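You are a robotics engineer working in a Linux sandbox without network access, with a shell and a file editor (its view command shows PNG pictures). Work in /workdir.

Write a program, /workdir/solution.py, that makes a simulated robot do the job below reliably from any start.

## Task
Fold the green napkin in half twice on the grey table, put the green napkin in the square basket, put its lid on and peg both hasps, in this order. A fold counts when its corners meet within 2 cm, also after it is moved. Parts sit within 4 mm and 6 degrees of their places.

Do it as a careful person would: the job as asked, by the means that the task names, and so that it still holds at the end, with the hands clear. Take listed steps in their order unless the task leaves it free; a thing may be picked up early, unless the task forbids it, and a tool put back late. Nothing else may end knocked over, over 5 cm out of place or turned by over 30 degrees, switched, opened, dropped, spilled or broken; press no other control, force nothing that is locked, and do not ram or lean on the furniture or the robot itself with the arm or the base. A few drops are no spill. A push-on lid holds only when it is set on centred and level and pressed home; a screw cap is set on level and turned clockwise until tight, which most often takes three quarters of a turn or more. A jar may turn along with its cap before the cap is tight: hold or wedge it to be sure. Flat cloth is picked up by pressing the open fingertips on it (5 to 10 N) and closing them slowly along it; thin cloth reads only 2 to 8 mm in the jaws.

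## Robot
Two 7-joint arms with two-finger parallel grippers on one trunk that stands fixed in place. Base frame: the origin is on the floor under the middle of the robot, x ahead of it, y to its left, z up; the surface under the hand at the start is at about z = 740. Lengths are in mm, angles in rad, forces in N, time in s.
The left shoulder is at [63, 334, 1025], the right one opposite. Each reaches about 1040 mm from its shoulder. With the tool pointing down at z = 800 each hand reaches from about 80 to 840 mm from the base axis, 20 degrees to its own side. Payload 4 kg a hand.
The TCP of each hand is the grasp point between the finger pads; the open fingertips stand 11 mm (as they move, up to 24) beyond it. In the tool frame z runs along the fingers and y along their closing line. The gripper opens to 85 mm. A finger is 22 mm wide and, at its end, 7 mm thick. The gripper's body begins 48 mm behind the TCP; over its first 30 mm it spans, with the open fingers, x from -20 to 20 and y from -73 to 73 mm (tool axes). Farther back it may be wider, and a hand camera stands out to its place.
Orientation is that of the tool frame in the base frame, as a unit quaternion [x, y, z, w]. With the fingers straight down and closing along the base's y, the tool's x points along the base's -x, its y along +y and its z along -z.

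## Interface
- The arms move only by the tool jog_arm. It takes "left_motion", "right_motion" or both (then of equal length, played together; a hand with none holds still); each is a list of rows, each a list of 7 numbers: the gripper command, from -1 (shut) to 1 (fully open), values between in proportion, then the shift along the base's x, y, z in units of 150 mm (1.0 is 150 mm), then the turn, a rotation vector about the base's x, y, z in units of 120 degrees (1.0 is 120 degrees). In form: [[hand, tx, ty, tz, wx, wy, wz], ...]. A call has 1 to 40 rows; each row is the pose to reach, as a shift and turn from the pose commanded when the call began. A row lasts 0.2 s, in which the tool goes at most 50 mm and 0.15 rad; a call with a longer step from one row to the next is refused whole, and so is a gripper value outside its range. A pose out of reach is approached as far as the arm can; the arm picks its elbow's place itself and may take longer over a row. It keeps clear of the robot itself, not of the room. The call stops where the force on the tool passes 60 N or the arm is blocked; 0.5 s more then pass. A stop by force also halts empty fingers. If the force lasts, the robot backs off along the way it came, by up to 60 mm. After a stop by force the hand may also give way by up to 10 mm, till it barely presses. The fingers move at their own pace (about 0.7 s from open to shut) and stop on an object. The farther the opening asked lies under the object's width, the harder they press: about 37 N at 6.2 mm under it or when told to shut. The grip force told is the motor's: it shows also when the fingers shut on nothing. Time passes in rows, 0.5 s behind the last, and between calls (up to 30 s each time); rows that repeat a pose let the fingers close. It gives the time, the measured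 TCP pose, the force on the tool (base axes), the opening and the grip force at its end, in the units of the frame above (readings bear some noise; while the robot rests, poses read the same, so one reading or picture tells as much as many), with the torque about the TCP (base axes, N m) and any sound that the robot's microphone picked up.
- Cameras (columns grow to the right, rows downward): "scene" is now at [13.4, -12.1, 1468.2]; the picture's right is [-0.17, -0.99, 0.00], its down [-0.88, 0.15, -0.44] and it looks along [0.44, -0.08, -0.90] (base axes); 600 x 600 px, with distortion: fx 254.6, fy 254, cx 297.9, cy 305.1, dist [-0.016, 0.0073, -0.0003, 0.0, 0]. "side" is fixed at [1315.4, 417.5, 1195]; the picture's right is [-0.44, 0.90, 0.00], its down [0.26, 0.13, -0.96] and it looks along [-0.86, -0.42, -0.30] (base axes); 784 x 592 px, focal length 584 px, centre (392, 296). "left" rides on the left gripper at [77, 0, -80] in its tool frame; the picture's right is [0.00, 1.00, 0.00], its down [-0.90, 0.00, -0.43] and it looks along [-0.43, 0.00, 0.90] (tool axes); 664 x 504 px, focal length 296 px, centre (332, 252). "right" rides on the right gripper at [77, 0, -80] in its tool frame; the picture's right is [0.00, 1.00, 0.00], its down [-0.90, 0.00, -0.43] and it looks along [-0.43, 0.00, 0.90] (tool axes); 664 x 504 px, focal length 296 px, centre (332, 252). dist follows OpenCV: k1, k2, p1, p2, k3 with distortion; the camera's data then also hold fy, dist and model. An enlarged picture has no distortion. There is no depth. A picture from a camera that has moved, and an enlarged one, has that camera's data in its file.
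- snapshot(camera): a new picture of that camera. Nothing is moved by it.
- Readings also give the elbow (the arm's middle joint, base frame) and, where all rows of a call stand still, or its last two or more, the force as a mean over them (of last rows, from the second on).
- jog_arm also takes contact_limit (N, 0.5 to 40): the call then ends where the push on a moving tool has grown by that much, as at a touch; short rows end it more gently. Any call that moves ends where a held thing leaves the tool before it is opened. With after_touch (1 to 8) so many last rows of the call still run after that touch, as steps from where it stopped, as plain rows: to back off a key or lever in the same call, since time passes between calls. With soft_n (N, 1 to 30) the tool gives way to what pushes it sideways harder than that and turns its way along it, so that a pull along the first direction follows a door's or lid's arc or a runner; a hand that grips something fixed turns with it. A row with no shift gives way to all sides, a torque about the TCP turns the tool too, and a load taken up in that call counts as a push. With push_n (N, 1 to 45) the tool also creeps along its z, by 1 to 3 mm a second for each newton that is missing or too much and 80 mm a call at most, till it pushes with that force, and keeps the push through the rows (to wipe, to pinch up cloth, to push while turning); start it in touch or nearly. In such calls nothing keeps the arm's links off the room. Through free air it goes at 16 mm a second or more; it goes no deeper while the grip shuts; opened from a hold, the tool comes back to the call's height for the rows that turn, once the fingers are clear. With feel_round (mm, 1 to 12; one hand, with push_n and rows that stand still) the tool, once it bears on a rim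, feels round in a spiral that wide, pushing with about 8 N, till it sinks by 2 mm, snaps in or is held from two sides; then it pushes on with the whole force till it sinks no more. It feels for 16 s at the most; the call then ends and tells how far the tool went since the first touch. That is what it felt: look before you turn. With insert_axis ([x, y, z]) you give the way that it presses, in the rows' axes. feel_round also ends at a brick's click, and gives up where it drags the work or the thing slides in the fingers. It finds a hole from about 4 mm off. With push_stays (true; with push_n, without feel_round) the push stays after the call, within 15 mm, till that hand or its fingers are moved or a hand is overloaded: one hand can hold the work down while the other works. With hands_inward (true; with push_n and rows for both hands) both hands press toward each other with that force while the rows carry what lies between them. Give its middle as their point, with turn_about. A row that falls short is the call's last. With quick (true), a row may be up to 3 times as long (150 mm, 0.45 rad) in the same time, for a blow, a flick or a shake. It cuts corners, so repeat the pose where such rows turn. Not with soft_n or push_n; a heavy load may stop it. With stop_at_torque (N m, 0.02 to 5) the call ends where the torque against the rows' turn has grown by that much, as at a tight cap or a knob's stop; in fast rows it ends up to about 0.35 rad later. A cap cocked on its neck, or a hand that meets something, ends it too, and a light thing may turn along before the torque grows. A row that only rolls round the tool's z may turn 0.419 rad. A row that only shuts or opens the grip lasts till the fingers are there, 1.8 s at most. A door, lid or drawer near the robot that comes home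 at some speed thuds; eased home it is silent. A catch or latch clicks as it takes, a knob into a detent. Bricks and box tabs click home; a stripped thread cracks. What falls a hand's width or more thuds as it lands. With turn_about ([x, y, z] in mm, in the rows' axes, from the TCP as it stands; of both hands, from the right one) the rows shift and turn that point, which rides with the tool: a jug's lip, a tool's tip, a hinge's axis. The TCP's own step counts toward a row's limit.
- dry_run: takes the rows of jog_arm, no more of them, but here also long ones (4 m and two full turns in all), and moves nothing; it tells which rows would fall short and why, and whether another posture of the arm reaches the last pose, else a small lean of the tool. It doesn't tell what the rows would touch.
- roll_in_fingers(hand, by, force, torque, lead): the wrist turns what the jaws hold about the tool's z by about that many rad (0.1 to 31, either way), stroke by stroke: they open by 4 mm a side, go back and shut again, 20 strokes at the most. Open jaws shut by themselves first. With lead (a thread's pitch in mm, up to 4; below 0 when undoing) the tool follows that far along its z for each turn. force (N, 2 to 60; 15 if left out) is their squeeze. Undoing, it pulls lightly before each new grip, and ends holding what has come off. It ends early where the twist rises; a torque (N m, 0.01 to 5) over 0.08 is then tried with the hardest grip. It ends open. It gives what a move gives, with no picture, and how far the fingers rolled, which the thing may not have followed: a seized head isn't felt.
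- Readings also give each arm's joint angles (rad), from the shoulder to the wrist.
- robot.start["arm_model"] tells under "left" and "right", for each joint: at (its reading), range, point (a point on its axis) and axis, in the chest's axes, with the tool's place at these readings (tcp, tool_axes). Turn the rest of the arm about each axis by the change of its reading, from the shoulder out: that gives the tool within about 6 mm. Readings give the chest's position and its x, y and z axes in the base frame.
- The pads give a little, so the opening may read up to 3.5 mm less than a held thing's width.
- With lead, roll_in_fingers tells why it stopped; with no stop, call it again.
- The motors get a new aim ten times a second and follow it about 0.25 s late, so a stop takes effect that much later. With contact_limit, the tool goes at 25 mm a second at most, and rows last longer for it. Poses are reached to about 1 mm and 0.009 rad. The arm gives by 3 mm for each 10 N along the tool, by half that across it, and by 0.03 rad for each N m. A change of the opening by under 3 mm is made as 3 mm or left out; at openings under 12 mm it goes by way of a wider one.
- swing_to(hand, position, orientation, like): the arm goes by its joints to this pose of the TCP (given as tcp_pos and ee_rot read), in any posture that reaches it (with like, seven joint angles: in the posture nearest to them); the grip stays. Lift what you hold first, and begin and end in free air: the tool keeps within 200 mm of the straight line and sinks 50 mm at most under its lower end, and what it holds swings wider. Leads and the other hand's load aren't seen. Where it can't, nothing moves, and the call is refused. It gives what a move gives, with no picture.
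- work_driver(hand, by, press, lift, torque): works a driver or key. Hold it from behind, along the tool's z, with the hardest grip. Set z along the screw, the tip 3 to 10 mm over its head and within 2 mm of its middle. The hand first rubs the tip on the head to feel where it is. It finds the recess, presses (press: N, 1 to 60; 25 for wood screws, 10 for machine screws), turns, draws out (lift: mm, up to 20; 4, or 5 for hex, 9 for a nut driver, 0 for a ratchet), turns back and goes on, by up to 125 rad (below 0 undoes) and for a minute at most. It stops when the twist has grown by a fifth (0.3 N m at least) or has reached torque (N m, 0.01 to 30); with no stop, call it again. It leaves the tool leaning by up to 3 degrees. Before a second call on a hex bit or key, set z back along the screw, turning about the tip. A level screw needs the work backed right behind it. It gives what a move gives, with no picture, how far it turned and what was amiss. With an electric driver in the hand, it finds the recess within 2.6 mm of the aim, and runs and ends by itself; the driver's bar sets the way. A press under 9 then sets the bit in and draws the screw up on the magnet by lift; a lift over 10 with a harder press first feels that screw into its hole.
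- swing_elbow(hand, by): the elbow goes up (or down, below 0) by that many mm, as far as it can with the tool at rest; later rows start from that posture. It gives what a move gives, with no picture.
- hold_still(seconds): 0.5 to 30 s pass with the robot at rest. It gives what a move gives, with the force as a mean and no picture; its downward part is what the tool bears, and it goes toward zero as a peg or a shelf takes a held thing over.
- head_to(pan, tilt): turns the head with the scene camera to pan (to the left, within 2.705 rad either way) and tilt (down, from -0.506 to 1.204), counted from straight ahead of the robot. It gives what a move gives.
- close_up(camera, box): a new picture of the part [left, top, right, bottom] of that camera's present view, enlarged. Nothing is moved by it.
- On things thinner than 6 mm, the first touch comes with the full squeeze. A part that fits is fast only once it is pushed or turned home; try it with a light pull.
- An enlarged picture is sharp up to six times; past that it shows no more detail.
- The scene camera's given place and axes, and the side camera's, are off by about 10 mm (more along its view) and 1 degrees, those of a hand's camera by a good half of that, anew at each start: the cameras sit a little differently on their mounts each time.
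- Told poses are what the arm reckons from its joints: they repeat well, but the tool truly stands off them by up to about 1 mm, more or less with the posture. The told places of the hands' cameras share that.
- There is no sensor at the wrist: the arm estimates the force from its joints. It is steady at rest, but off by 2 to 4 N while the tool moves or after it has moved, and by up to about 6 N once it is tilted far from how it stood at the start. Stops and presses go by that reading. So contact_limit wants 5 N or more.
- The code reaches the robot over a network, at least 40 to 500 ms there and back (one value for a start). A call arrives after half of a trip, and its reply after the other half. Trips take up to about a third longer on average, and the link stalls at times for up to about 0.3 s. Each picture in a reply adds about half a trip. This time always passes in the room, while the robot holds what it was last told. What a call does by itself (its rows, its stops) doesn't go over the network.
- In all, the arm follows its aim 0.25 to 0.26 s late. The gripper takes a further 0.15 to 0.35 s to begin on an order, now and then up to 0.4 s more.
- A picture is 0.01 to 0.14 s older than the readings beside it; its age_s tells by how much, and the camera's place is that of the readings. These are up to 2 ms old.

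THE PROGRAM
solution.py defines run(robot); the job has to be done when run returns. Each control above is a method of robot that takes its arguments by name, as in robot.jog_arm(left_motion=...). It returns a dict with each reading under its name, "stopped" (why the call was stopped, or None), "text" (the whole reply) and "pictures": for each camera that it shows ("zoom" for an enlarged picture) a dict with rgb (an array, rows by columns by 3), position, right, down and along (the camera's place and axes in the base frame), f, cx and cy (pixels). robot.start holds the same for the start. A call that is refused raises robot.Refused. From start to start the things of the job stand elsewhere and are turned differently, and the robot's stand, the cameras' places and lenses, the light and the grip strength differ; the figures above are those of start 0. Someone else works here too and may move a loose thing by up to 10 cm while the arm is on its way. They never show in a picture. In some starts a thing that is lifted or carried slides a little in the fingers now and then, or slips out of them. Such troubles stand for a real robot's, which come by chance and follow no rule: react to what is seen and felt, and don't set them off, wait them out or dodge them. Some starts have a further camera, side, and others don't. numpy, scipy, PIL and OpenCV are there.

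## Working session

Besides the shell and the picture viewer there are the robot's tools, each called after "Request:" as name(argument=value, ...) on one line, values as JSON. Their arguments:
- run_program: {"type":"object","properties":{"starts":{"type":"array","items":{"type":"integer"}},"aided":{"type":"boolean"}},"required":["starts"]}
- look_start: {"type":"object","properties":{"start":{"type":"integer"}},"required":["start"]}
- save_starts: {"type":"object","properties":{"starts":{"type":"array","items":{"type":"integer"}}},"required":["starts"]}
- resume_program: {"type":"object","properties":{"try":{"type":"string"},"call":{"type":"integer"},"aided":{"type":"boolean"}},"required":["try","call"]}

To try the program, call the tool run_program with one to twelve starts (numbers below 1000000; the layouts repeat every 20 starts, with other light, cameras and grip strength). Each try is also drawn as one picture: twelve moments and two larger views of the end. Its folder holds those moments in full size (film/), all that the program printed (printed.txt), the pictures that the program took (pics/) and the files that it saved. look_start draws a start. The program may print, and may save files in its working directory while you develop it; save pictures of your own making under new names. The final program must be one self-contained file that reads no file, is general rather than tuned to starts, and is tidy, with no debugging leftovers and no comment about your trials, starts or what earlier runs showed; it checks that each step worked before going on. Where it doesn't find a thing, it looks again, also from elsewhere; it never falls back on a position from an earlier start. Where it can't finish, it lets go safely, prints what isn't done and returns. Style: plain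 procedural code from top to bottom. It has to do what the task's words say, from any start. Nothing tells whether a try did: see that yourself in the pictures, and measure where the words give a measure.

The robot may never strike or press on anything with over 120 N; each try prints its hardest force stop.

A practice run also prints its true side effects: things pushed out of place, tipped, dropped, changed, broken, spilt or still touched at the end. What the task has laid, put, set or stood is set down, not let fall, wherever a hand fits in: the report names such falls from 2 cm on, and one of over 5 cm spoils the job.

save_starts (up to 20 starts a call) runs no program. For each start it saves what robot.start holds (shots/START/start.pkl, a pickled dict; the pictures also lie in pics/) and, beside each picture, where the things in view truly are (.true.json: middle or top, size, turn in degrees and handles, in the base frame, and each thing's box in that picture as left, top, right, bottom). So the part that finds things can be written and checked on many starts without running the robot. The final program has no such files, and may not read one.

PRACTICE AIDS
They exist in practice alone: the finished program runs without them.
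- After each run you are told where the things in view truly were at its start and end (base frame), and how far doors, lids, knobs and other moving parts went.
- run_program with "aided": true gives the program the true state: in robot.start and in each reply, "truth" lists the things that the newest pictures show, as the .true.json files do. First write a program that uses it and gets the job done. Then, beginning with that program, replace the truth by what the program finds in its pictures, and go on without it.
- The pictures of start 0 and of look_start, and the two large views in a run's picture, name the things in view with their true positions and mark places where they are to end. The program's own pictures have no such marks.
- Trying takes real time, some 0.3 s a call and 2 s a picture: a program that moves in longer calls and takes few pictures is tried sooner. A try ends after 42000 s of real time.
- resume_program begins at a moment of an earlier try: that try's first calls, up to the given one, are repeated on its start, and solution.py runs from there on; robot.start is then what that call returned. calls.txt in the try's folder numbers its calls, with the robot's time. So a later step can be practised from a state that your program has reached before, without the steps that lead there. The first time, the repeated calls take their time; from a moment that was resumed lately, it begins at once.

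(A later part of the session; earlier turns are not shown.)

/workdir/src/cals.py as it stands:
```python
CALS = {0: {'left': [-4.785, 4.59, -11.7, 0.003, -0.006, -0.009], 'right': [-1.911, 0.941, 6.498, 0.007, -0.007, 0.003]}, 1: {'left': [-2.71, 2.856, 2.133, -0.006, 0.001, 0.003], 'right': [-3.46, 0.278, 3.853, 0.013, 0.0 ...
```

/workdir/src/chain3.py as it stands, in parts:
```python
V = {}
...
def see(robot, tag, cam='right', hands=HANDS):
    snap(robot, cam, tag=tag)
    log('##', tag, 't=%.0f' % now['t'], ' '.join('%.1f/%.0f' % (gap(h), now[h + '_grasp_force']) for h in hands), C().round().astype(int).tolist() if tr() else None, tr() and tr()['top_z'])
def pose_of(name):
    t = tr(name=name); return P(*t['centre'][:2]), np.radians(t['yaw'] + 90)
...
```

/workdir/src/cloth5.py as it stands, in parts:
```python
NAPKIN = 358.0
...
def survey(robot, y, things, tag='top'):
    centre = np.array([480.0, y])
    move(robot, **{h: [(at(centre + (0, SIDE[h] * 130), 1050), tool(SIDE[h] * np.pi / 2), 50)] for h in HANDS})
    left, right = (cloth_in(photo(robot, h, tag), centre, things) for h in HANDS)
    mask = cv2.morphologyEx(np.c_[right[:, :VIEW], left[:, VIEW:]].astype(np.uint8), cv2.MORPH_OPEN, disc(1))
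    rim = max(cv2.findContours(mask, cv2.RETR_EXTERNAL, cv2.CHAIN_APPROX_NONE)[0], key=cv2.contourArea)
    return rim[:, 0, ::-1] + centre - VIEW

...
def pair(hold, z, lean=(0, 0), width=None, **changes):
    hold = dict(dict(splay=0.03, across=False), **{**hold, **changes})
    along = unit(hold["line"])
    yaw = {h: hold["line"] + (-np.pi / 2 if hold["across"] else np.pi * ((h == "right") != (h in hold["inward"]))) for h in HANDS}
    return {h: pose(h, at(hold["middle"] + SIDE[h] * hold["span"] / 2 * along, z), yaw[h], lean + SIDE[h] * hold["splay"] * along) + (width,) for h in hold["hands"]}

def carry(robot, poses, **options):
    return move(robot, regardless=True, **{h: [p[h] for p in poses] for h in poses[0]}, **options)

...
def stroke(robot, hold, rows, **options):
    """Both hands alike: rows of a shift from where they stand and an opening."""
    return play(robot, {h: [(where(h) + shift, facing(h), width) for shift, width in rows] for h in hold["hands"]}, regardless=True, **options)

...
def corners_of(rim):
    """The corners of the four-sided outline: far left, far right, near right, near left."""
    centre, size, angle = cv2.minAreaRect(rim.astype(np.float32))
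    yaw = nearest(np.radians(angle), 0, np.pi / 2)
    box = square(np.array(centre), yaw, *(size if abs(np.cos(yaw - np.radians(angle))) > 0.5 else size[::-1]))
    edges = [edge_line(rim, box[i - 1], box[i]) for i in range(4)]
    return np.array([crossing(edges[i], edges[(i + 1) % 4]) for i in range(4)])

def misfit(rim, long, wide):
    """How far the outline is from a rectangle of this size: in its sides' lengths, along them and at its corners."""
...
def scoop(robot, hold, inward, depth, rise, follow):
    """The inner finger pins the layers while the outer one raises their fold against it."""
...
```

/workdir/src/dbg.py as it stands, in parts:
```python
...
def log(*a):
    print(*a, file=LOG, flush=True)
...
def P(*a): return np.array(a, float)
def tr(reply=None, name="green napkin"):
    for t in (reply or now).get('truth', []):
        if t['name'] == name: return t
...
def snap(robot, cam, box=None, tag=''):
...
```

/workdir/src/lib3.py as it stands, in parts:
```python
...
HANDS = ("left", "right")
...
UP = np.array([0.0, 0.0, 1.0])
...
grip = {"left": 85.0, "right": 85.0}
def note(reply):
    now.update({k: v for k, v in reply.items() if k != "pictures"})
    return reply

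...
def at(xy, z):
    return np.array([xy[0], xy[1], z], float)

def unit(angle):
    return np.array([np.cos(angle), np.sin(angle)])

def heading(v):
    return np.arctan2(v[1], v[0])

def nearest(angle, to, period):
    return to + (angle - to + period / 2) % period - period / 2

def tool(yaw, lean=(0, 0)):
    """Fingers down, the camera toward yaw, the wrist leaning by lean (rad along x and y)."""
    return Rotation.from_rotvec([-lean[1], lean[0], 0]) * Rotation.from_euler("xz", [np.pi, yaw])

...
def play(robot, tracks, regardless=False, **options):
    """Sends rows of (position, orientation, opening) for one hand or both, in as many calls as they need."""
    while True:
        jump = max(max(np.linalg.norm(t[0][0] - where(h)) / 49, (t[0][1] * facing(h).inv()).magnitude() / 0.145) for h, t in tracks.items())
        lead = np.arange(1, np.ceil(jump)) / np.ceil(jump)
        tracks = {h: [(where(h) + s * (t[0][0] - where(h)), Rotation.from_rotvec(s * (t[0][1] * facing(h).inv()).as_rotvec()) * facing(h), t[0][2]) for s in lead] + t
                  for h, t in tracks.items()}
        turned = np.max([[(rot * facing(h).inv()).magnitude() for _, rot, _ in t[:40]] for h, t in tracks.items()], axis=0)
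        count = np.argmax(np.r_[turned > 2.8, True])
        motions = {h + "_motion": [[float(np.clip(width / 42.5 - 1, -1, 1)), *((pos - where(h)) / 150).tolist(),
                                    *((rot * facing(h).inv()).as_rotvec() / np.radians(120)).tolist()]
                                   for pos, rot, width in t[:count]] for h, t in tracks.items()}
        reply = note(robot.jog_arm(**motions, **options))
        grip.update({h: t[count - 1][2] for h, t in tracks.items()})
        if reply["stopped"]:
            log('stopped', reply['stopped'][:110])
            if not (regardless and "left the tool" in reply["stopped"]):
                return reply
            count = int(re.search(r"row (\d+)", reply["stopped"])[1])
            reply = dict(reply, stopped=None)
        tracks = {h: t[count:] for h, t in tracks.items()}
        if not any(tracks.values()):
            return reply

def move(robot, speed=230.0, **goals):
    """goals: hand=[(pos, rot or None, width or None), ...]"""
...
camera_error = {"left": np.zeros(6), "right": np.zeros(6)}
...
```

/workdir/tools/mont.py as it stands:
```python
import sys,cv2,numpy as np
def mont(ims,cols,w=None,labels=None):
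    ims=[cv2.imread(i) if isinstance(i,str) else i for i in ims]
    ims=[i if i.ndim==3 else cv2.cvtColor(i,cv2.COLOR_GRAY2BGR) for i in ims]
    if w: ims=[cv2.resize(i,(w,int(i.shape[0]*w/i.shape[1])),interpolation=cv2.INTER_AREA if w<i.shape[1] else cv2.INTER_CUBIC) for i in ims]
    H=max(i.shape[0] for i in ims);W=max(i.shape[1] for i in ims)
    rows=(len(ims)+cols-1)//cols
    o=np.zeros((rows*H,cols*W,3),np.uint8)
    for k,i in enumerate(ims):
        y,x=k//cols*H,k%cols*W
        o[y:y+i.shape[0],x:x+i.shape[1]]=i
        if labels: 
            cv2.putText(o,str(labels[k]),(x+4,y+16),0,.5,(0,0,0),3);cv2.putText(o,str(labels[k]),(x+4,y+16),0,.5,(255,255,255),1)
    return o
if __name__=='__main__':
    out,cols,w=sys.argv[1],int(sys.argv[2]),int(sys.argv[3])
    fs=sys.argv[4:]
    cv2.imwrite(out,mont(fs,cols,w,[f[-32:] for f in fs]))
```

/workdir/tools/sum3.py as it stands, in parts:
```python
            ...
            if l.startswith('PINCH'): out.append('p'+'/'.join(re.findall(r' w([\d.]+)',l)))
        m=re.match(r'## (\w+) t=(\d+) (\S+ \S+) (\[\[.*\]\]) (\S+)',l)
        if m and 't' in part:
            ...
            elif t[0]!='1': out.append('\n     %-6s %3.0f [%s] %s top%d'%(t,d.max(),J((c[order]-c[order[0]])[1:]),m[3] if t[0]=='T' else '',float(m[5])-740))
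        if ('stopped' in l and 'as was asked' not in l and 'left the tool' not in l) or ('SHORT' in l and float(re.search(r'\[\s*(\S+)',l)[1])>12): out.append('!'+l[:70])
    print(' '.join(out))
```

View /workdir/v/t0.png

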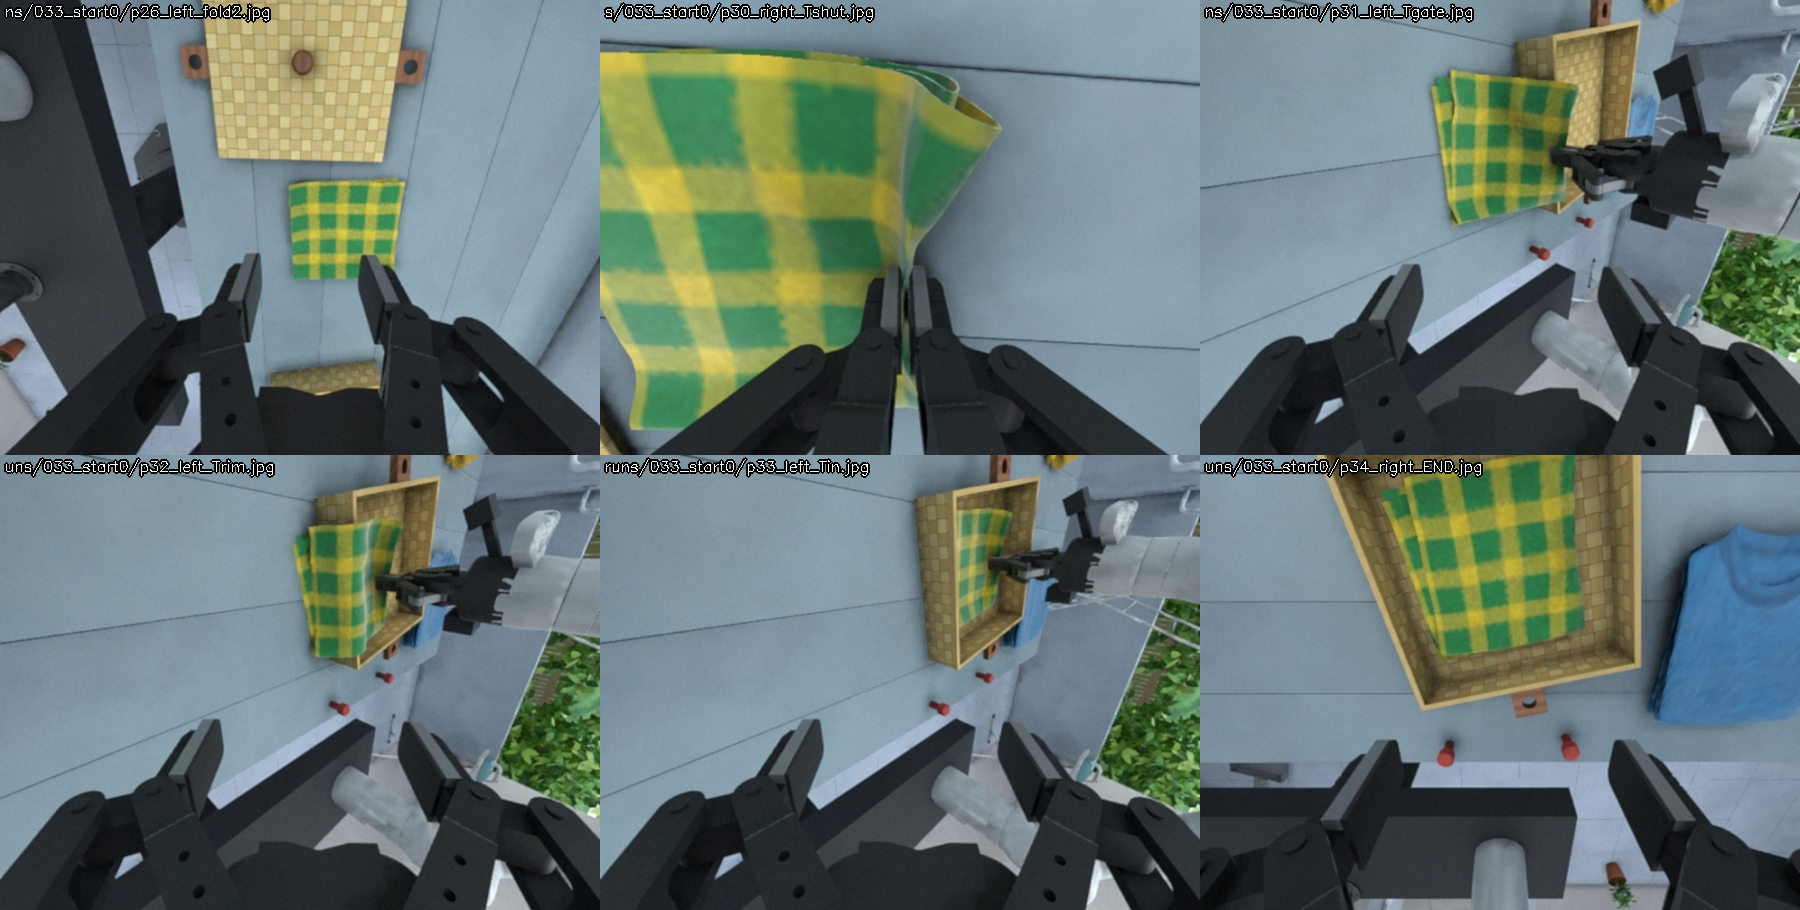

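View /workdir/v/t13.png

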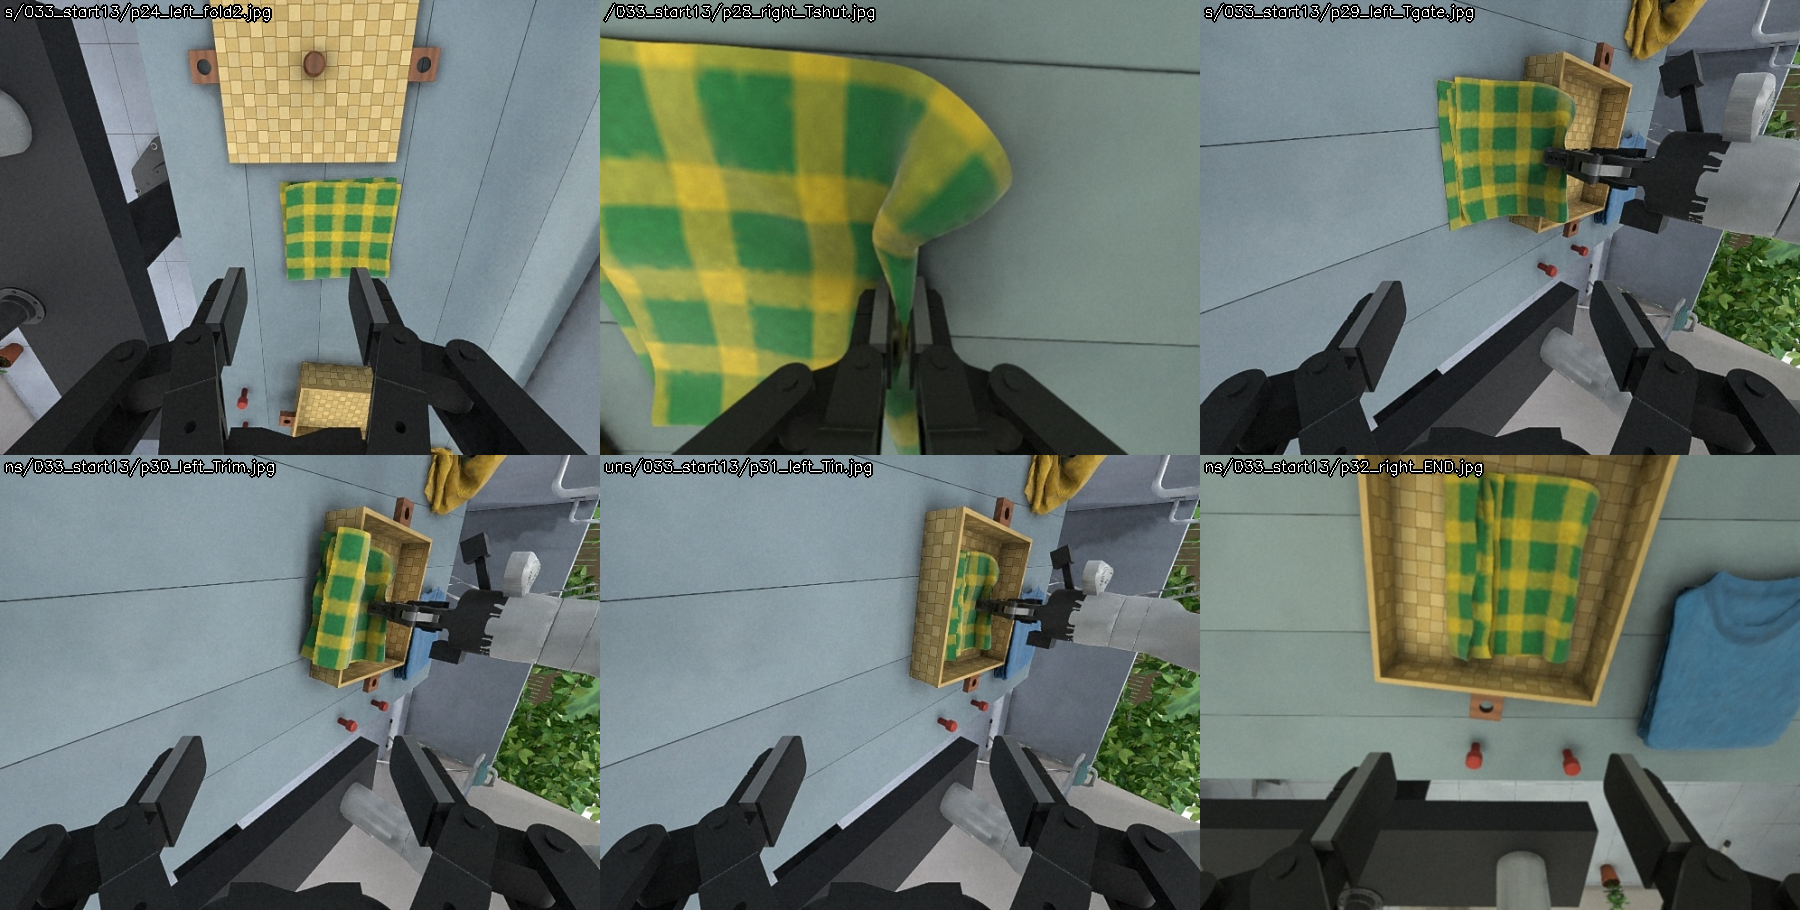

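```bash
cd /workdir && wc -l src/exp*.py; ls runs | sed 's/_start.*//' | uniq -c | tr '\n' ' '; echo; cat src/exp15.py src/exp16.py src/exp17.py src/exp18.py | cut -c1-220
```

```text
   30 src/exp1.py
   63 src/exp10.py
   63 src/exp11.py
   74 src/exp12.py
   37 src/exp13.py
   37 src/exp14.py
   25 src/exp15.py
   45 src/exp16.py
   26 src/exp17.py
   23 src/exp18.py
   31 src/exp19.py
   65 src/exp2.py
   80 src/exp3.py
   82 src/exp4.py
   71 src/exp5.py
   22 src/exp6.py
   31 src/exp7.py
   44 src/exp8.py
   35 src/exp9.py
  884 total
      1 002       3 003      12 004      12 005      12 006      12 007       1 008       1 009       1 010       1 011       1 012       1 013       1 014       1 015       1 016       1 017       1 018       1 019       1 020       1 021      12 022      12 024      12 025       1 026       1 027      12 028      12 029      12 030       8 031       8 032      12 033 
def run(robot):
    note(robot.start); V['k'] = layout_of(robot); v = STARTS.index(V['k'])
    V.update(f1=[(40, True), (40, False), (44, True)][v % 3], f2='XY'[v % 2], T=[(28, 0.12), (38, 0.12), (30, 0.35)][v // 2 % 3])
    log('layout', V)
    rim = to_fold1(robot, 190, False)
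    if rim is None: return
    lane, things = V['lane'], V['things']
    c = corners_of(rim); end = P(440, np.clip(0, lane - 65, lane + 65))
    if V['f2'] == 'X':
        if not fold(robot, middle_hold(c, (24, 24)), end, np.pi / 2, 290, '2', 42, True): return
    else:
        left, right = (c[0] + c[3]) / 2, (c[1] + c[2]) / 2
        along = unit(heading(left - right))
        move(robot, left=[(at(left + 170 * along, 900), tool(0))], right=[(at(right, 900), tool(0))])
        right = bite(robot, 'right', right, along, 35)
        move(robot, left=[(at(left, 880), tool(0))])
        left = bite(robot, 'left', left, -along, 32)
        hold = dict(hold_between(left, right), across=True, splay=0.4)
        lay(robot, hold, end, np.pi / 2, 290, '2')
    rim = survey(robot, end[1], things, 'fold2'); see(robot, 'FOLD2'); misfit(rim, NAPKIN / 2, NAPKIN / 2)
    if area(rim) > 1.4 * 179 ** 2: return
    if not stow(robot, corners_of(rim), V['basket'], *V['T']): return
    move(robot, left=[(P(480, lane + 100, 1000), tool(1.2))], right=[(at(V['basket'][0], 950), tool(0))])
    see(robot, 'END')
STARTS = [0, 1, 3, 4, 6, 8, 9, 10, 12, 13, 16, 19]
def watch(robot, hand, xy, side):
    move(robot, **{hand: [(at(xy + P(-20, side * 360), 960), tool(0, (0, side * 0.55)), 85)]})
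def run(robot):
    note(robot.start); V['k'] = layout_of(robot); v = STARTS.index(V['k'])
    V.update(way='AB'[v % 2], tilts=[(0.7, 0.35, 0.7), (0.35, 1.1, 0.5), (1.1, 0.7, 0.35)][v // 2 % 3], pinned=v >= 6, scoops=[(24, 0.35), (24, 0), (30, 0.5), (30, 0.25), (32, 0)])
    log('layout', V)
    c = to_flat(robot, 200, True)
    if c is None: return
    lane, things = V['lane'], V['things']
    if V['way'] == 'A':
        hold, end, line, way, mover, free = middle_hold(c, (19, 19)), P(480, lane), np.pi / 2, P(-1, 0), *HANDS[::1 if lane > 55 else -1]
    else:
        hold, end, line, way, mover, free = middle_hold(c, (19, 19), ['right']), P(max(V['near'] + 60, 370) + 160, min(lane + 100, 170)), 0, P(0, 1), 'left', 'right'
    if not pinch(robot, hold, 52): return
    lay(robot, hold, end, line, way, 260, 930, '1')
    centre, out, radius = end + 15 * way, SIDE[mover] * unit(line), hold['span'] / 2
    angles = np.linspace(0, np.pi, 25)
    if V['pinned']:
        roll(robot, mover, centre, out, -way, radius, V['tilts'][0], angles[1:12]); see(robot, 'Rpin', mover)
    set_free(robot, [free])
    watch(robot, free, centre - 90 * way, SIDE[free])
    see(robot, 'FOLD1', free)
    for n, tilt in enumerate(V['tilts']):
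        if n:
            roll(robot, mover, centre, out, -way, radius, 0.6, angles[::-1][1:]); see(robot, 'UNDO', free)
        roll(robot, mover, centre, out, -way, radius, tilt, angles[12 if V['pinned'] and n == 0 else 1:17]); see(robot, 'Rmid', free)
        roll(robot, mover, centre, out, -way, radius, tilt, angles[17:]); see(robot, 'ROLL%02d' % (tilt * 10), free); snap(robot, mover, tag='own')
    set_free(robot, [mover])
    move(robot, **{mover: [(at(where(mover), 950),)]})
    y = centre[1] + (-85 * SIDE[mover] if V['way'] == 'A' else -85)
    rim = survey(robot, y, things, 'fold2'); see(robot, 'FOLD2'); misfit(rim, NAPKIN / 2, NAPKIN / 2)
    for n in range(3):
        if now['t'] > 310 or area(rim) > 1.5 * 179 ** 2: return
        c = corners_of(rim)
        depth, lean = V['scoops'][(v // 2 + 2 * n) % 5]
        a, b = (c[3], c[2]) if V['way'] == 'A' or n else (c[0], c[1])
        along = unit(heading(a - b)); inward = P(along[1], -along[0]) * (1 if V['way'] == 'A' or n else -1)
        hold = hold_between((a + b) / 2 + 64 * along, (a + b) / 2 - 64 * along)
        if not scoop(robot, hold, inward, depth, lean): return
        carry(robot, [pair(hold, 765, -0.3 * inward)])
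        y = np.clip(0, lane - 65, lane + 65)
        lay(robot, hold, P(470, y), np.pi / 2, P(-1, 0), 260, 945, 'T%d_%02d' % (depth, lean * 100))
        set_free(robot, HANDS)
        rim = survey(robot, y, things, 'again'); see(robot, 'END'); misfit(rim, NAPKIN / 2, NAPKIN / 2)
STARTS = [0, 1, 3, 4, 6, 8, 9, 10, 12, 13, 16, 19]
def unroll(robot, hand, spot, way, length, push, tag):
    yaw = nearest(way + np.pi / 2, bearing(hand, spot) + SIDE[hand] * np.pi / 2, np.pi)
    move(robot, **{hand: [pose(hand, at(spot, z), yaw) + (0,) for z in (800, 744)]})
    hold = dict(hands=(hand,))
    steps = np.r_[0, 0, 0, np.linspace(0, length, 8), length]
    stroke(robot, hold, [(at(s * unit(way), 0), 0) for s in steps], push_n=push); rep('dragged', (hand,))
    see(robot, tag + 'in', hand)
    stroke(robot, hold, [(at(-s * unit(way), 0), 0) for s in steps[3:]], push_n=push)
    move(robot, **{hand: [(where(hand) + 40 * UP,), (at(spot + (0, 10), 900), tool(np.pi / 2), 50)]})
def run(robot):
    note(robot.start); k = layout_of(robot); v = STARTS.index(k)
    for h in HANDS: camera_error[h] = np.array(CALS[k][h])
    for h in HANDS: stand(robot, h, P(480, SIDE[h] * 300, 1090), tool(0, (-0.2, 0)))
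    snap(robot, 'left'); c = C()[3, :2]
    move(robot, left=[(at(c + (0, 10), 900), tool(np.pi / 2), 50)])
    for n in range(2):
        pic = photo(robot, 'left', 'ear'); c = C()[3, :2]
        mask = cloth_in(pic, c, [])
        if mask[VIEW - 14:VIEW + 15, VIEW - 14:VIEW + 15].mean() < 0.5: return
        pts = np.argwhere(mask) - VIEW; pts = pts[np.linalg.norm(pts, axis=1) < 55]
        way = heading(pts.mean(0))
        offset, push = [(10, 6), (14, 6), (7, 4), (10, 9)][(v + n) % 4]
        log('TRY', offset, push, way)
        unroll(robot, 'left', c + offset * unit(way), way, 45, push, 'X')
    photo(robot, 'left', 'ear')
STARTS = [0, 4, 6, 13, 9, 19, 10, 12, 16, 3, 1, 8]
def run(robot):
    note(robot.start)
    rng = np.random.default_rng(int(abs(robot.start['pictures']['scene']['position'][0]) * 1000))
    for h in HANDS: stand(robot, h, P(480, SIDE[h] * 300, 1090), tool(0, (-0.2, 0)))
    snap(robot, 'left'); c = C()[3, :2]
    move(robot, left=[(at(c + (0, 10), 900), tool(np.pi / 2), 50)])
    for v in rng.permutation(5)[:4]:
        pic = photo(robot, 'left', 'ear'); c = C()[3, :2]
        mask = cloth_in(pic, c, [])
        if mask[VIEW - 14:VIEW + 15, VIEW - 14:VIEW + 15].mean() < 0.45: return
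        pts = np.argwhere(mask) - VIEW; pts = pts[np.linalg.norm(pts, axis=1) < 55]
        way = heading(pts.mean(0)); tip = c - 25 * unit(way)
        e1, e2 = unit(way + np.pi / 4), unit(way - np.pi / 4)
        spot, line, width = [(tip + 50 * e1 + 13 * e2, way - np.pi / 4, 40), (tip + 70 * e1 + 13 * e2, way - np.pi / 4, 50), (tip + 58 * unit(way), way + np.pi / 2, 40),
                             (tip + 55 * unit(way), way, 44), (tip + 72 * unit(way), way + np.pi / 2, 44)][v]
        log('TRY', v, way)
        hold = dict(middle=spot, span=0, line=nearest(line, bearing('left', spot) + 1.2, np.pi), inward=(), hands=('left',), splay=0)
        pinch(robot, hold, width, direct=True)
        carry(robot, [pair(hold, 790)]); note(robot.hold_still(seconds=0.5)); see(robot, 'X%d' % v, 'left'); log('air', (C()[3] - tip_of('left')).round(), np.linalg.norm(C()[3] - tip_of('left')).round())
        carry(robot, [pair(hold, 745)])
        stroke(robot, hold, [(0 * UP, w) for w in (0, 0, 0, 14, 23, 32, width, width)], push_n=6)
        move(robot, left=[(where('left') + 40 * UP,), (at(c + (0, 10), 900), tool(np.pi / 2), 50)])
    photo(robot, 'left', 'ear')
```

```bash
cd /workdir && for r in 029 030; do grep -h "^STARTS\|V.update(way\|V.update(f1" runs/${r}_start0/solution.py | cut -c1-250; done; python tools/sum3.py 030 t | grep -v "UNDO\|Rmid\|Rpin" | cut -c1-150 | head -120
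```

```text
    V.update(f1=[(40, True), (40, False), (44, True)][v % 3], f2='XY'[v % 2], T=[(28, 0.12), (38, 0.12), (30, 0.35)][v // 2 % 3])
STARTS = [0, 1, 3, 4, 6, 8, 9, 10, 12, 13, 16, 19]
    V.update(way='AB'[v % 2], tilts=[(0.7, 0.35, 0.7), (0.35, 1.1, 0.5), (1.1, 0.7, 0.35)][v // 2 % 3], pinned=v >= 6, scoops=[(24, 0.35), (24, 0), (30, 0.5), (30, 0.25), (32, 0)])
STARTS = [0, 1, 3, 4, 6, 8, 9, 10, 12, 13, 16, 19]
== 0  order3,2,1,0 F1 44,-13 -4,-18 
     ROLL07  46 [44,-13,-4 18,1,0 31,-21,1]  top38 
     ROLL03  51 [44,-11,-7 29,-9,-5 44,-26,-4]  top37 
     ROLL07  54 [43,-9,-6 36,-9,-5 47,-26,-2]  top35 
     FOLD2   54 [42,-9,-6 35,-9,-6 47,-27,-2]  top34 
     T24_35shut  48 [42,-10,-5 35,-9,-5 40,-26,0] 2.8/14 2.1/37 top36 
     T24_35hang  33 [-2,8,-32 3,8,-23 6,-10,-24] 2.8/13 2.1/37 top222 
     T24_35laid  34 [34,4,0 28,3,1 29,-15,8] 2.8/14 2.1/36 top30 
     END     34 [34,4,0 28,3,1 30,-15,8]  top26 
     T30_50shut  33 [33,4,0 23,6,0 23,-15,7] 2.1/15 2.8/37 top45 
     T30_50hang  78 [-1,29,-23 14,75,16 36,47,19] 2.1/15 2.3/37 top228 
     T30_50laid  59 [21,27,-5 -6,58,-5 -7,34,3] 2.1/15 2.8/36 top37 
     END     59 [21,27,-5 -7,58,-5 -7,35,3]  top29 !stopped stopped in row 13 (right hand): the arm was blocked (forearm o 
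     T32_00shut  58 [22,27,-4 -5,58,-4 -12,39,1] 2.1/31 2.3/37 top52 
     T32_00hang  89 [12,35,-22 1,87,6 2,81,37] 2.1/31 2.3/37 top233 
     T32_00laid  87 [22,33,0 -14,84,0 -41,77,5] 2.1/32 2.3/36 top40 
     END     87 [23,34,0 -13,84,0 -40,77,6]  top28
== 1  !SHORT right [16.38  0.02] [ 604. -131.  765.] [0.342, 0.925, -0.03, 1. order1,0,3,2 !SHORT right [57.1   0.43] [372. 188. 868.] [1.119, 1.316, 
     ROLL07  49 [-14,10,-1 28,36,0 -4,4,-1]  top28 
     ROLL03  51 [-15,11,1 24,44,1 -9,12,0]  top27 
     ROLL07  52 [-17,10,0 20,47,1 -14,15,0]  top26 
     FOLD2   52 [-17,11,-1 20,48,0 -14,16,-1]  top18 
     T24_35shut  57 [-28,22,0 11,56,1 -25,27,0] 2.1/29 2.1/11 top37 
     T24_35hang 143 [-39,96,-65 10,132,-54 22,31,-37] 2.1/29 2.1/11 top220 
     T24_35laid 153 [53,112,0 58,139,28 43,37,2] 2.1/28 2.1/11 top34 
     END    154 [53,112,0 59,139,28 43,37,1]  top33 
     T30_50shut 154 [58,114,0 62,138,29 43,51,1] 3.6/5 2.4/10 top37 
     T30_50hang 176 [7,111,-69 46,158,-62 46,71,-37] 3.6/5 2.4/10 top222 
     T30_50laid 187 [64,116,0 71,172,14 45,70,2] 3.6/5 2.4/10 top31 
     END    187 [63,116,0 70,173,14 44,68,3]  top29
== 3  order0,3,2,1 F1 1,-4 -4,-2 
     ROLL03  15 [-11,-1,-2 -12,-7,-6 -7,-5,-6]  top30 
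     ROLL11  94 [-60,24,0 -5,-50,-1 0,-48,-1]  top29 
     ROLL05 104 [-76,71,1 -20,-8,0 -15,-6,0]  top28 
     FOLD2  104 [-76,71,1 -19,-8,0 -15,-6,0]  top18 !stopped stopped in row 12 (right hand): the arm was blocked (forearm o 
     T24_00shut 100 [-70,71,1 -8,-3,0 -4,-1,0] 1.5/36 0.0/29 top38 
     T24_00hang  93 [1,14,7 -60,69,0 -57,73,0] 1.5/36 0.0/29 top216 
     T24_00laid 136 [-28,20,3 23,128,0 23,134,0] 1.5/36 0.0/29 top30 
     END    136 [-28,20,3 22,128,0 23,134,0]  top31
== 4  order0,3,2,1 !SHORT right [69.31  0.45] [368. 190. 869.] [1.133, 1.342, -0.056, 0.36 F1 -9,-1 -3,-1 
     ROLL03  15 [0,11,-6 -8,6,-11 -4,6,-12]  top25 
     ROLL11  47 [38,13,-6 -9,9,-8 -6,8,-8]  top26 
     ROLL05  40 [35,9,-3 -5,12,-4 -1,11,-4]  top26 
     FOLD2   40 [34,9,-4 -6,12,-5 -2,11,-5]  top18
== 6  
== 8  order1,0,3,2 F1 6,-1 5,-2 
     ROLL11 122 [-30,44,3 -76,-69,-1 -80,-67,-1]  top30 
     ROLL07  21 [-19,10,0 -13,10,0 -13,8,-1]  top30 
     ROLL03  19 [-16,10,-1 -11,14,-1 -11,11,-2]  top29 
     FOLD2   19 [-16,11,-1 -11,15,-1 -11,12,-2]  top17 
     T30_50shut  44 [-36,26,2 -32,25,1 -33,23,0] 1.6/38 2.0/38 top32 
     T30_50hang 219 [-62,202,-57 -56,134,-57 -3,-2,-32] 1.6/38 2.0/38 top216 
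     T30_50laid 229 [11,227,0 18,179,0 40,0,0] 1.6/38 2.0/38 top46 
     END    229 [11,227,0 18,179,0 40,0,0]  top45
== 9  order3,2,1,0 
     ROLL07  16 [-3,3,0 -12,11,1 -4,9,2]  top29 
     ROLL03  17 [-4,3,1 1,1,3 12,1,5]  top28 
     ROLL07  21 [-5,3,1 5,0,1 15,0,6]  top29 
     FOLD2   21 [-5,3,1 6,0,1 15,0,6]  top17 
     T30_25shut  11 [-5,3,0 3,2,1 4,7,5] 1.4/26 1.4/26 top29 
     T30_25hang 133 [-6,0,1 -7,127,36 -6,129,32] 1.4/26 1.4/26 top213 
     T30_25laid 217 [-5,6,2 -48,205,1 -47,212,6] 1.4/26 1.4/26 top41 
     END    217 [-4,6,1 -48,205,0 -47,212,6]  top40
== 10  
== 12  order3,2,1,0 
     ROLL03  22 [-11,-19,1 -6,-16,0 -8,-18,0]  top29 
     ROLL11 103 [-42,6,0 40,-57,-1 38,-58,-2]  top31 
     ROLL05  21 [-11,-14,1 -12,-15,0 -14,-16,0]  top29 
     FOLD2   21 [-11,-14,1 -12,-15,1 -14,-16,0]  top18
== 13  
== 16  order0,3,2,1 
     ROLL11 130 [-24,65,0 38,-49,4 37,-30,-1]  top36 
     ROLL07 130 [-36,110,-8 17,-9,-7 18,12,-9]  top27 
     ROLL03 135 [-43,111,-6 3,-16,-6 4,5,-7]  top28 
     FOLD2  135 [-43,110,-6 3,-17,-6 4,4,-7]  top22
== 19  order3,2,1,0 
     ROLL11 129 [-61,68,-6 -84,-57,-7 -105,-53,-11]  top37 
     ROLL07  57 [-50,27,1 -27,1,2 -48,5,0]  top45 
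     ROLL03  54 [-45,29,2 -25,7,2 -45,11,0]  top41 
     FOLD2   54 [-45,29,3 -25,7,2 -45,11,0]  top40 
     T24_35shut  59 [-42,20,5 -37,12,3 -57,16,0] 2.4/25 4.8/6 top38 
     T24_35hang  59 [-14,9,-43 -3,2,-40 4,7,-58] 2.4/25 4.4/6 top222 
     T24_35laid  73 [55,23,-10 53,11,-10 71,15,-9] 2.8/25 4.4/6 top29 
     END     72 [54,22,-10 52,10,-10 70,14,-9]  top19
```

```bash
cd /workdir && for s in 0 8 13 16 1; do echo == $s; grep -n "FOLD2" runs/033_start$s/log.txt | cut -c1-60; tail -32 runs/033_start$s/calls.txt | head -14 | cut -c1-110; done; cat runs/033_start0/printed.txt | head; cat tools/t_fake.py
```

```text
== 0
66:    p28_right_FOLD2 [[629, 204, 746], [618, 211, 743], [6
67:## FOLD2 t=159 49.9/0 49.9/0 [[629, 204, 746], [618, 211,
67 136.3 s jog_arm
68 136.4 s snapshot
69 136.5 s snapshot
70 139.3 s jog_arm
71 142.7 s jog_arm
72 142.7 s snapshot
73 147.7 s jog_arm
74 148.9 s jog_arm
75 148.9 s snapshot
76 149.1 s snapshot
77 151.7 s jog_arm
78 152.6 s jog_arm
79 157.4 s jog_arm
80 158.6 s jog_arm
== 8
92:    p36_right_FOLD2 [[634, 204, 742], [630, 202, 741], [6
93:## FOLD2 t=234 50.0/0 50.0/0 [[634, 204, 742], [630, 202,
96 208.5 s jog_arm
97 208.8 s snapshot
98 209.1 s snapshot
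99 212.2 s jog_arm
100 215.7 s jog_arm
101 215.9 s snapshot
102 221.1 s jog_arm
103 222.6 s jog_arm
104 222.9 s snapshot
105 223.2 s snapshot
106 226.5 s jog_arm
107 227.8 s jog_arm
108 232.8 s jog_arm
109 234.2 s jog_arm
== 13
67:    p26_right_FOLD2 [[631, 239, 743], [625, 249, 741], [6
68:## FOLD2 t=195 50.4/0 49.9/0 [[631, 239, 743], [625, 249,
69 168.6 s jog_arm
70 168.8 s snapshot
71 169.1 s snapshot
72 172.2 s jog_arm
73 175.5 s jog_arm
74 175.8 s snapshot
75 181.1 s jog_arm
76 182.8 s jog_arm
77 183.0 s snapshot
78 183.3 s snapshot
79 186.3 s jog_arm
80 188.2 s jog_arm
81 193.8 s jog_arm
82 195.1 s jog_arm
== 16
79:    p32_right_FOLD2 [[635, 314, 741], [631, 310, 747], [6
80:## FOLD2 t=187 49.9/0 49.9/0 [[635, 314, 741], [631, 310,
80 164.2 s jog_arm
81 164.3 s snapshot
82 164.4 s snapshot
83 167.3 s jog_arm
84 170.4 s jog_arm
85 170.5 s snapshot
86 175.5 s jog_arm
87 176.8 s jog_arm
88 176.9 s snapshot
89 177.0 s snapshot
90 179.8 s jog_arm
91 180.9 s jog_arm
92 185.7 s jog_arm
93 186.9 s jog_arm
== 1
54:    p23_right_FOLD2 [[638, 252, 741], [624, 259, 741], [6
55:## FOLD2 t=150 50.1/0 50.1/0 [[638, 252, 741], [624, 259,
52 122.7 s jog_arm
53 123.0 s snapshot
54 123.4 s snapshot
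55 127.4 s jog_arm
56 130.8 s jog_arm
57 131.1 s snapshot
58 136.8 s jog_arm
59 138.4 s jog_arm
60 138.8 s snapshot
61 139.2 s snapshot
62 142.2 s jog_arm
63 143.4 s jog_arm
64 148.4 s jog_arm
65 149.8 s jog_arm
import sys,os,json; sys.path.insert(0,'/workdir/tools'); os.chdir('/tmp')
from fake import *
exec(open('/workdir/solution.py').read())
snap=lambda *a,**k:None
see=lambda *a,**k:None
def rimof(c,y,a,b):
    q=square(c,y,a,b); return np.concatenate([np.linspace(q[i-1],q[i],200) for i in range(4)])
for k in STARTS:
    T=json.load(open(f'/workdir/shots/{k}/pics/000_scene.true.json'))['things']
    r=Fake(k,T); note(r.start)
    basket=pose_of('plaited basket'); near = tr(name='grey table')['top'][0] - 345
    lane = max([p[:, 1].max() for p in outlines([basket])]) + 215
    def home(y): move(r, **{h: [(at(P(480,y) + (0, SIDE[h] * 130), 1050), tool(SIDE[h] * np.pi / 2), 50)] for h in HANDS})
    def to_flat(robot,*a):
        for h in HANDS: stand(r,h,P(480, SIDE[h] * 260, 1090), tool(0, (-0.2, 0)))
        home(lane); V.update(lane=lane,things=[],basket=basket,near=near)
        return corners_of(rimof(P(500,lane),0.05,358,358))
    def survey(robot,y,*a):
        home(y); return rimof(P(545,y),0,179,179)
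    run(r)
    print(k,round(lane),V.get('way'),round(r.st['t']),len(r.bad),r.bad[::max(1,len(r.bad)//3)])
```

```bash
cd /workdir && cat > src/exp20.py <<'EOF'
import os
def haul(robot, hold, basket, length, top, mode, wide, follow):
    centre, way = basket[0], unit(nearest(basket[1], -np.pi / 2, np.pi / 2))
    start, gate = hold["middle"], centre - 150 * way
    reach = np.linalg.norm(gate - start)
    knots = np.array([start, start + reach / 3 * unit(hold["line"] - np.pi / 2), gate - reach / 3 * way, gate])
    rows = []
    see(robot, 'Tshut')
    if mode == 'drag':
        for s in np.linspace(0, 1, 7)[1:]:
            middle = np.array([(1 - s) ** 3, 3 * s * (1 - s) ** 2, 3 * s * s * (1 - s), s ** 3]) @ knots
            ahead = np.array([(1 - s) ** 2, 2 * s * (1 - s), s * s]) @ np.diff(knots, axis=0)
            rows.append(pair(hold, 741 + (top - 741) * min(1, s + 0.2), middle=middle, line=heading(ahead) + np.pi / 2))
        hold["line"] = heading(way) + np.pi / 2
        carry(robot, rows, speed=150); see(robot, 'Tgate')
        carry(robot, [pair(hold, top, middle=centre + (length - 115) * way)], speed=120); see(robot, 'Trim')
    else:
        back = unit(hold["line"] + np.pi / 2)
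        carry(robot, [pair(hold, z, middle=start + d * back) for d, z in ((0, 790), (25, 850), (70, 890), (70, 820 + length))], speed=150); see(robot, 'Tgate')
        hold["line"] = heading(way) + np.pi / 2
        carry(robot, [pair(hold, 820 + length, middle=centre - 70 * way), pair(hold, 755 + length, middle=centre - 70 * way)], speed=150); see(robot, 'Trim')
        carry(robot, [pair(hold, z, middle=centre + d * way) for d, z in ((-45, 720 + length), (length - 135, 840))], speed=120)
    carry(robot, [pair(hold, z, middle=centre + d * way) for d, z in ((length - 100, 810), (length - 83, 775), (length - 80, 752))], speed=120); see(robot, 'Tin')
    rows = [(0 * UP, 0)] * 3 + [(at(way * (1 - follow) * w / 2, 0), w) for w in np.r_[np.arange(14, wide, 8), wide, wide, wide]]
    stroke(robot, hold, rows, push_n=6); see(robot, 'Topen')
    stroke(robot, hold, [(z * UP, wide) for z in (25, 50, 80, 120)])
def run(robot):
    note(robot.start); log(os.getcwd(), os.listdir('..')[:5])
    grip.update(left=50, right=50)
    V.update(TRIAL)
    snap(robot, 'left'); see(robot, 'FOLD2'); y = tr()['centre'][1]
    V['k'] = k = V['start']
    for h in HANDS: camera_error[h] = np.array(CALS[k][h])
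    basket = pose_of('plaited basket'); snap(robot, 'left'); lid = pose_of('plaited lid')
    rim = survey(robot, y, [(lid, 752), (basket, 800)], 'fold2'); misfit(rim, NAPKIN / 2, NAPKIN / 2)
    c = corners_of(rim)
    hold = dict(middle=(c[1] + c[2]) / 2, span=0, line=heading(c[1] - c[2]), inward=('right',), hands=('right',), splay=0)
    move(robot, left=[(P(540, y + 175, 1000), tool(0, (0, 0.6)), 85)])
    inward = unit(hold['line'] + np.pi / 2)
    depth, rise, follow = V['scoop']
    if not scoop(robot, hold, inward, depth, rise, follow): return
    length = ((c[0] + c[3]) / 2 - (c[1] + c[2]) / 2) @ inward - depth
    haul(robot, hold, basket, length, V['top'], V['mode'], *V['open'])
    move(robot, right=[(at(basket[0] - (30, 0), 960), tool(0), 85)]); see(robot, 'END')
EOF
cat > tools/mk.sh <<'EOF'
#!/bin/bash
# mk.sh exp "TRIAL dict"
cd /workdir; cat src/lib3.py src/dbg.py src/cloth5.py src/cals.py src/chain3.py src/$1.py > solution.py; echo "TRIAL = $2" >> solution.py; python -m py_compile solution.py
EOF
chmod +x tools/mk.sh
cat > tools/tr.py <<'EOF'
import re,sys,json,glob,numpy as np
J=lambda a:str(np.round(a).astype(int).tolist()).replace(' ','').replace('],[',' ').replace('[','').replace(']','')
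for run in sys.argv[1:]:
  for d in sorted(glob.glob(f'/workdir/runs/{int(run):03d}_start*')):
    L=open(d+'/log.txt').read().split('\n'); s=int(d.split('start')[1])
    order={0:[3,2,1,0],13:[1,2,3,0],16:[0,3,2,1],8:[1,2,3,0],1:[0,3,2,1]}.get(s,[0,1,2,3])
    print('==',d[14:],[l for l in L if l.startswith('TRIAL')][-1:] or open(d+'/solution.py').read().split('TRIAL = ')[-1].strip()[:200], re.findall(r'wall=(\d+)',' '.join(L))[-1:])
    for l in L:
        m=re.match(r'## (\w+) t=(\d+) (\S+ \S+) (\[\[.*\]\]) (\S+)',l)
        if m:
            c=np.array(json.loads(m[4]),float)[order]; dd=np.linalg.norm(c[:,None]-c,axis=2)
            print('   %-6s t%s %3.0f D %s CBA [%s] %s top%d'%(m[1],m[2],dd.max(),J(c[0]),J((c-c[0])[1:]),m[3].split()[1],float(m[5])-740))
        elif ('stopped' in l and 'as was asked' not in l and 'left the tool' not in l) or l.startswith('SHORT'): print('   !',l[:100])
EOF
python tools/tr.py 33 | grep -A14 "start0\|start13\|start16" | grep "==\|FOLD\|1shut" | cut -c1-100; tools/mk.sh exp20 "dict(start=0, scoop=(50,0,1), top=850, mode='drag', open=(50,1))"
```

```text
== 033_start0 import re
   1shut  t129 472 D 339,209,741 CBA [301,17,0 319,-339,0 9,-354,1] 2.1/37 top20
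   FOLD1  t143 352 D 620,188,755 CBA [15,6,3 16,-346,-13 16,-345,-14] 2.1/37 top28
== 033_start13 import re
   1shut  t160 469 D 343,239,741 CBA [307,1,17 316,-347,10 8,-354,0] 2.1/27 top19
   FOLD1  t176 353 D 639,239,741 CBA [-6,-3,18 -4,-349,11 -1,-353,0] 2.1/28 top25
== 033_start16 import re
   1shut  t157 469 D 320,309,741 CBA [312,-1,0 315,-348,2 2,-353,0] 2.0/36 top22
   FOLD1  t170 356 D 639,312,741 CBA [1,-6,0 1,-353,4 1,-356,0] 2.0/36 top24
```

Request:
resume_program(try="033_start0", call=80, aided=true)

```text
start 0: the program ran to its end; ended at 187 s after 22 calls; force stops 0; side effects: none; picture: runs/034_start0/film.png
truly, at the start (base frame, mm): green napkin middle [549.0, -29.0, 759.0], its own corners [[519.0, -17.0, 741.0], [460.0, -105.0, 741.0], [591.0, -159.0, 741.0], [664.0, 84.0, 741.0]], 33% lying open; grey table top [635.0, -140.0, 740.0], turned -90.0 degrees; square basket top [550.0, -334.0, 745.0], turned -77.0 degrees; plaited basket middle [550.0, -334.0, 770.0], turned -77.0 degrees; plaited lid middle [472.0, 316.0, 759.0], turned -21.0 degrees; basket peg middle [317.0, -258.0, 760.0], turned -106.0 degrees; basket peg middle [328.0, -425.0, 760.0], turned -88.0 degrees; folded blue t-shirt middle [481.0, -605.0, 771.0], turned -89.0 degrees; folded blue t-shirt middle [480.0, -613.0, 750.0], turned -91.0 degrees
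truly, at the end (base frame, mm): green napkin middle [536.0, -347.0, 758.0], its own corners [[607.0, -274.0, 747.0], [550.0, -262.0, 749.0], [557.0, -259.0, 749.0], [556.0, -259.0, 748.0]], 18% lying open; grey table top [635.0, -140.0, 740.0], turned -90.0 degrees; square basket top [550.0, -334.0, 745.0], turned -77.0 degrees; plaited basket middle [550.0, -334.0, 770.0], turned -77.0 degrees; plaited lid middle [472.0, 355.0, 759.0], turned -91.0 degrees; basket peg middle [317.0, -258.0, 760.0], turned -106.0 degrees; basket peg middle [328.0, -425.0, 760.0], turned -88.0 degrees; folded blue t-shirt middle [481.0, -605.0, 771.0], turned -89.0 degrees; folded blue t-shirt middle [480.0, -613.0, 750.0], turned -91.0 degrees
```

```bash
cd /workdir; head -1 runs/034*/log.txt; python tools/tr.py 34
```

```text
/workdir/runs/034_start0 ['007_start1', '022_start4', '029_start4', '022_start8', '015_start0']
== 034_start0 dict(start=0, scoop=(50,0,1), top=850, mode='drag', open=(50,1)) ['1210']
   FOLD2  t159  13 D 627,202,742 CBA [1,2,1 -9,9,1 2,2,4] 49.9/0 top20
   Tdown  t167  13 D 627,202,742 CBA [1,2,1 -9,9,1 2,2,4] 62.1/0 top19
   Tshut  t174  21 D 618,189,742 CBA [1,1,1 -10,8,1 4,-8,3] 3.2/37 top53
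   ! SHORT right [6.7 0. ] [ 516. -188.  874.] [0.023, 0.63, -0.433, 1.658, 0.319, 0.925, -0.349]
   Tgate  t177  61 D 514,-100,742 CBA [1,1,1 -12,0,1 47,-15,-1] 2.8/36 top150
   Trim   t179  55 D 560,-267,748 CBA [0,-1,1 -7,-4,2 45,-20,-2] 2.8/37 top154
   Tin    t180  57 D 560,-267,748 CBA [0,-1,1 -7,-4,1 48,-19,-2] 3.2/37 top66
   Topen  t184  57 D 556,-259,748 CBA [2,1,1 -5,-3,1 51,-15,-2] 50.8/2 top65
   END    t186  58 D 556,-259,748 CBA [1,0,1 -6,-3,1 51,-15,-1] 85.1/0 top69
```

```bash
cd /workdir && python tools/mont.py v/a.png 3 600 runs/034_start0/p*Tdown.jpg runs/034_start0/p*Tshut.jpg runs/034_start0/p*Tgate.jpg runs/034_start0/p*Trim.jpg runs/034_start0/p*Topen.jpg runs/034_start0/p*END.jpg
```

```text
(no output)
```

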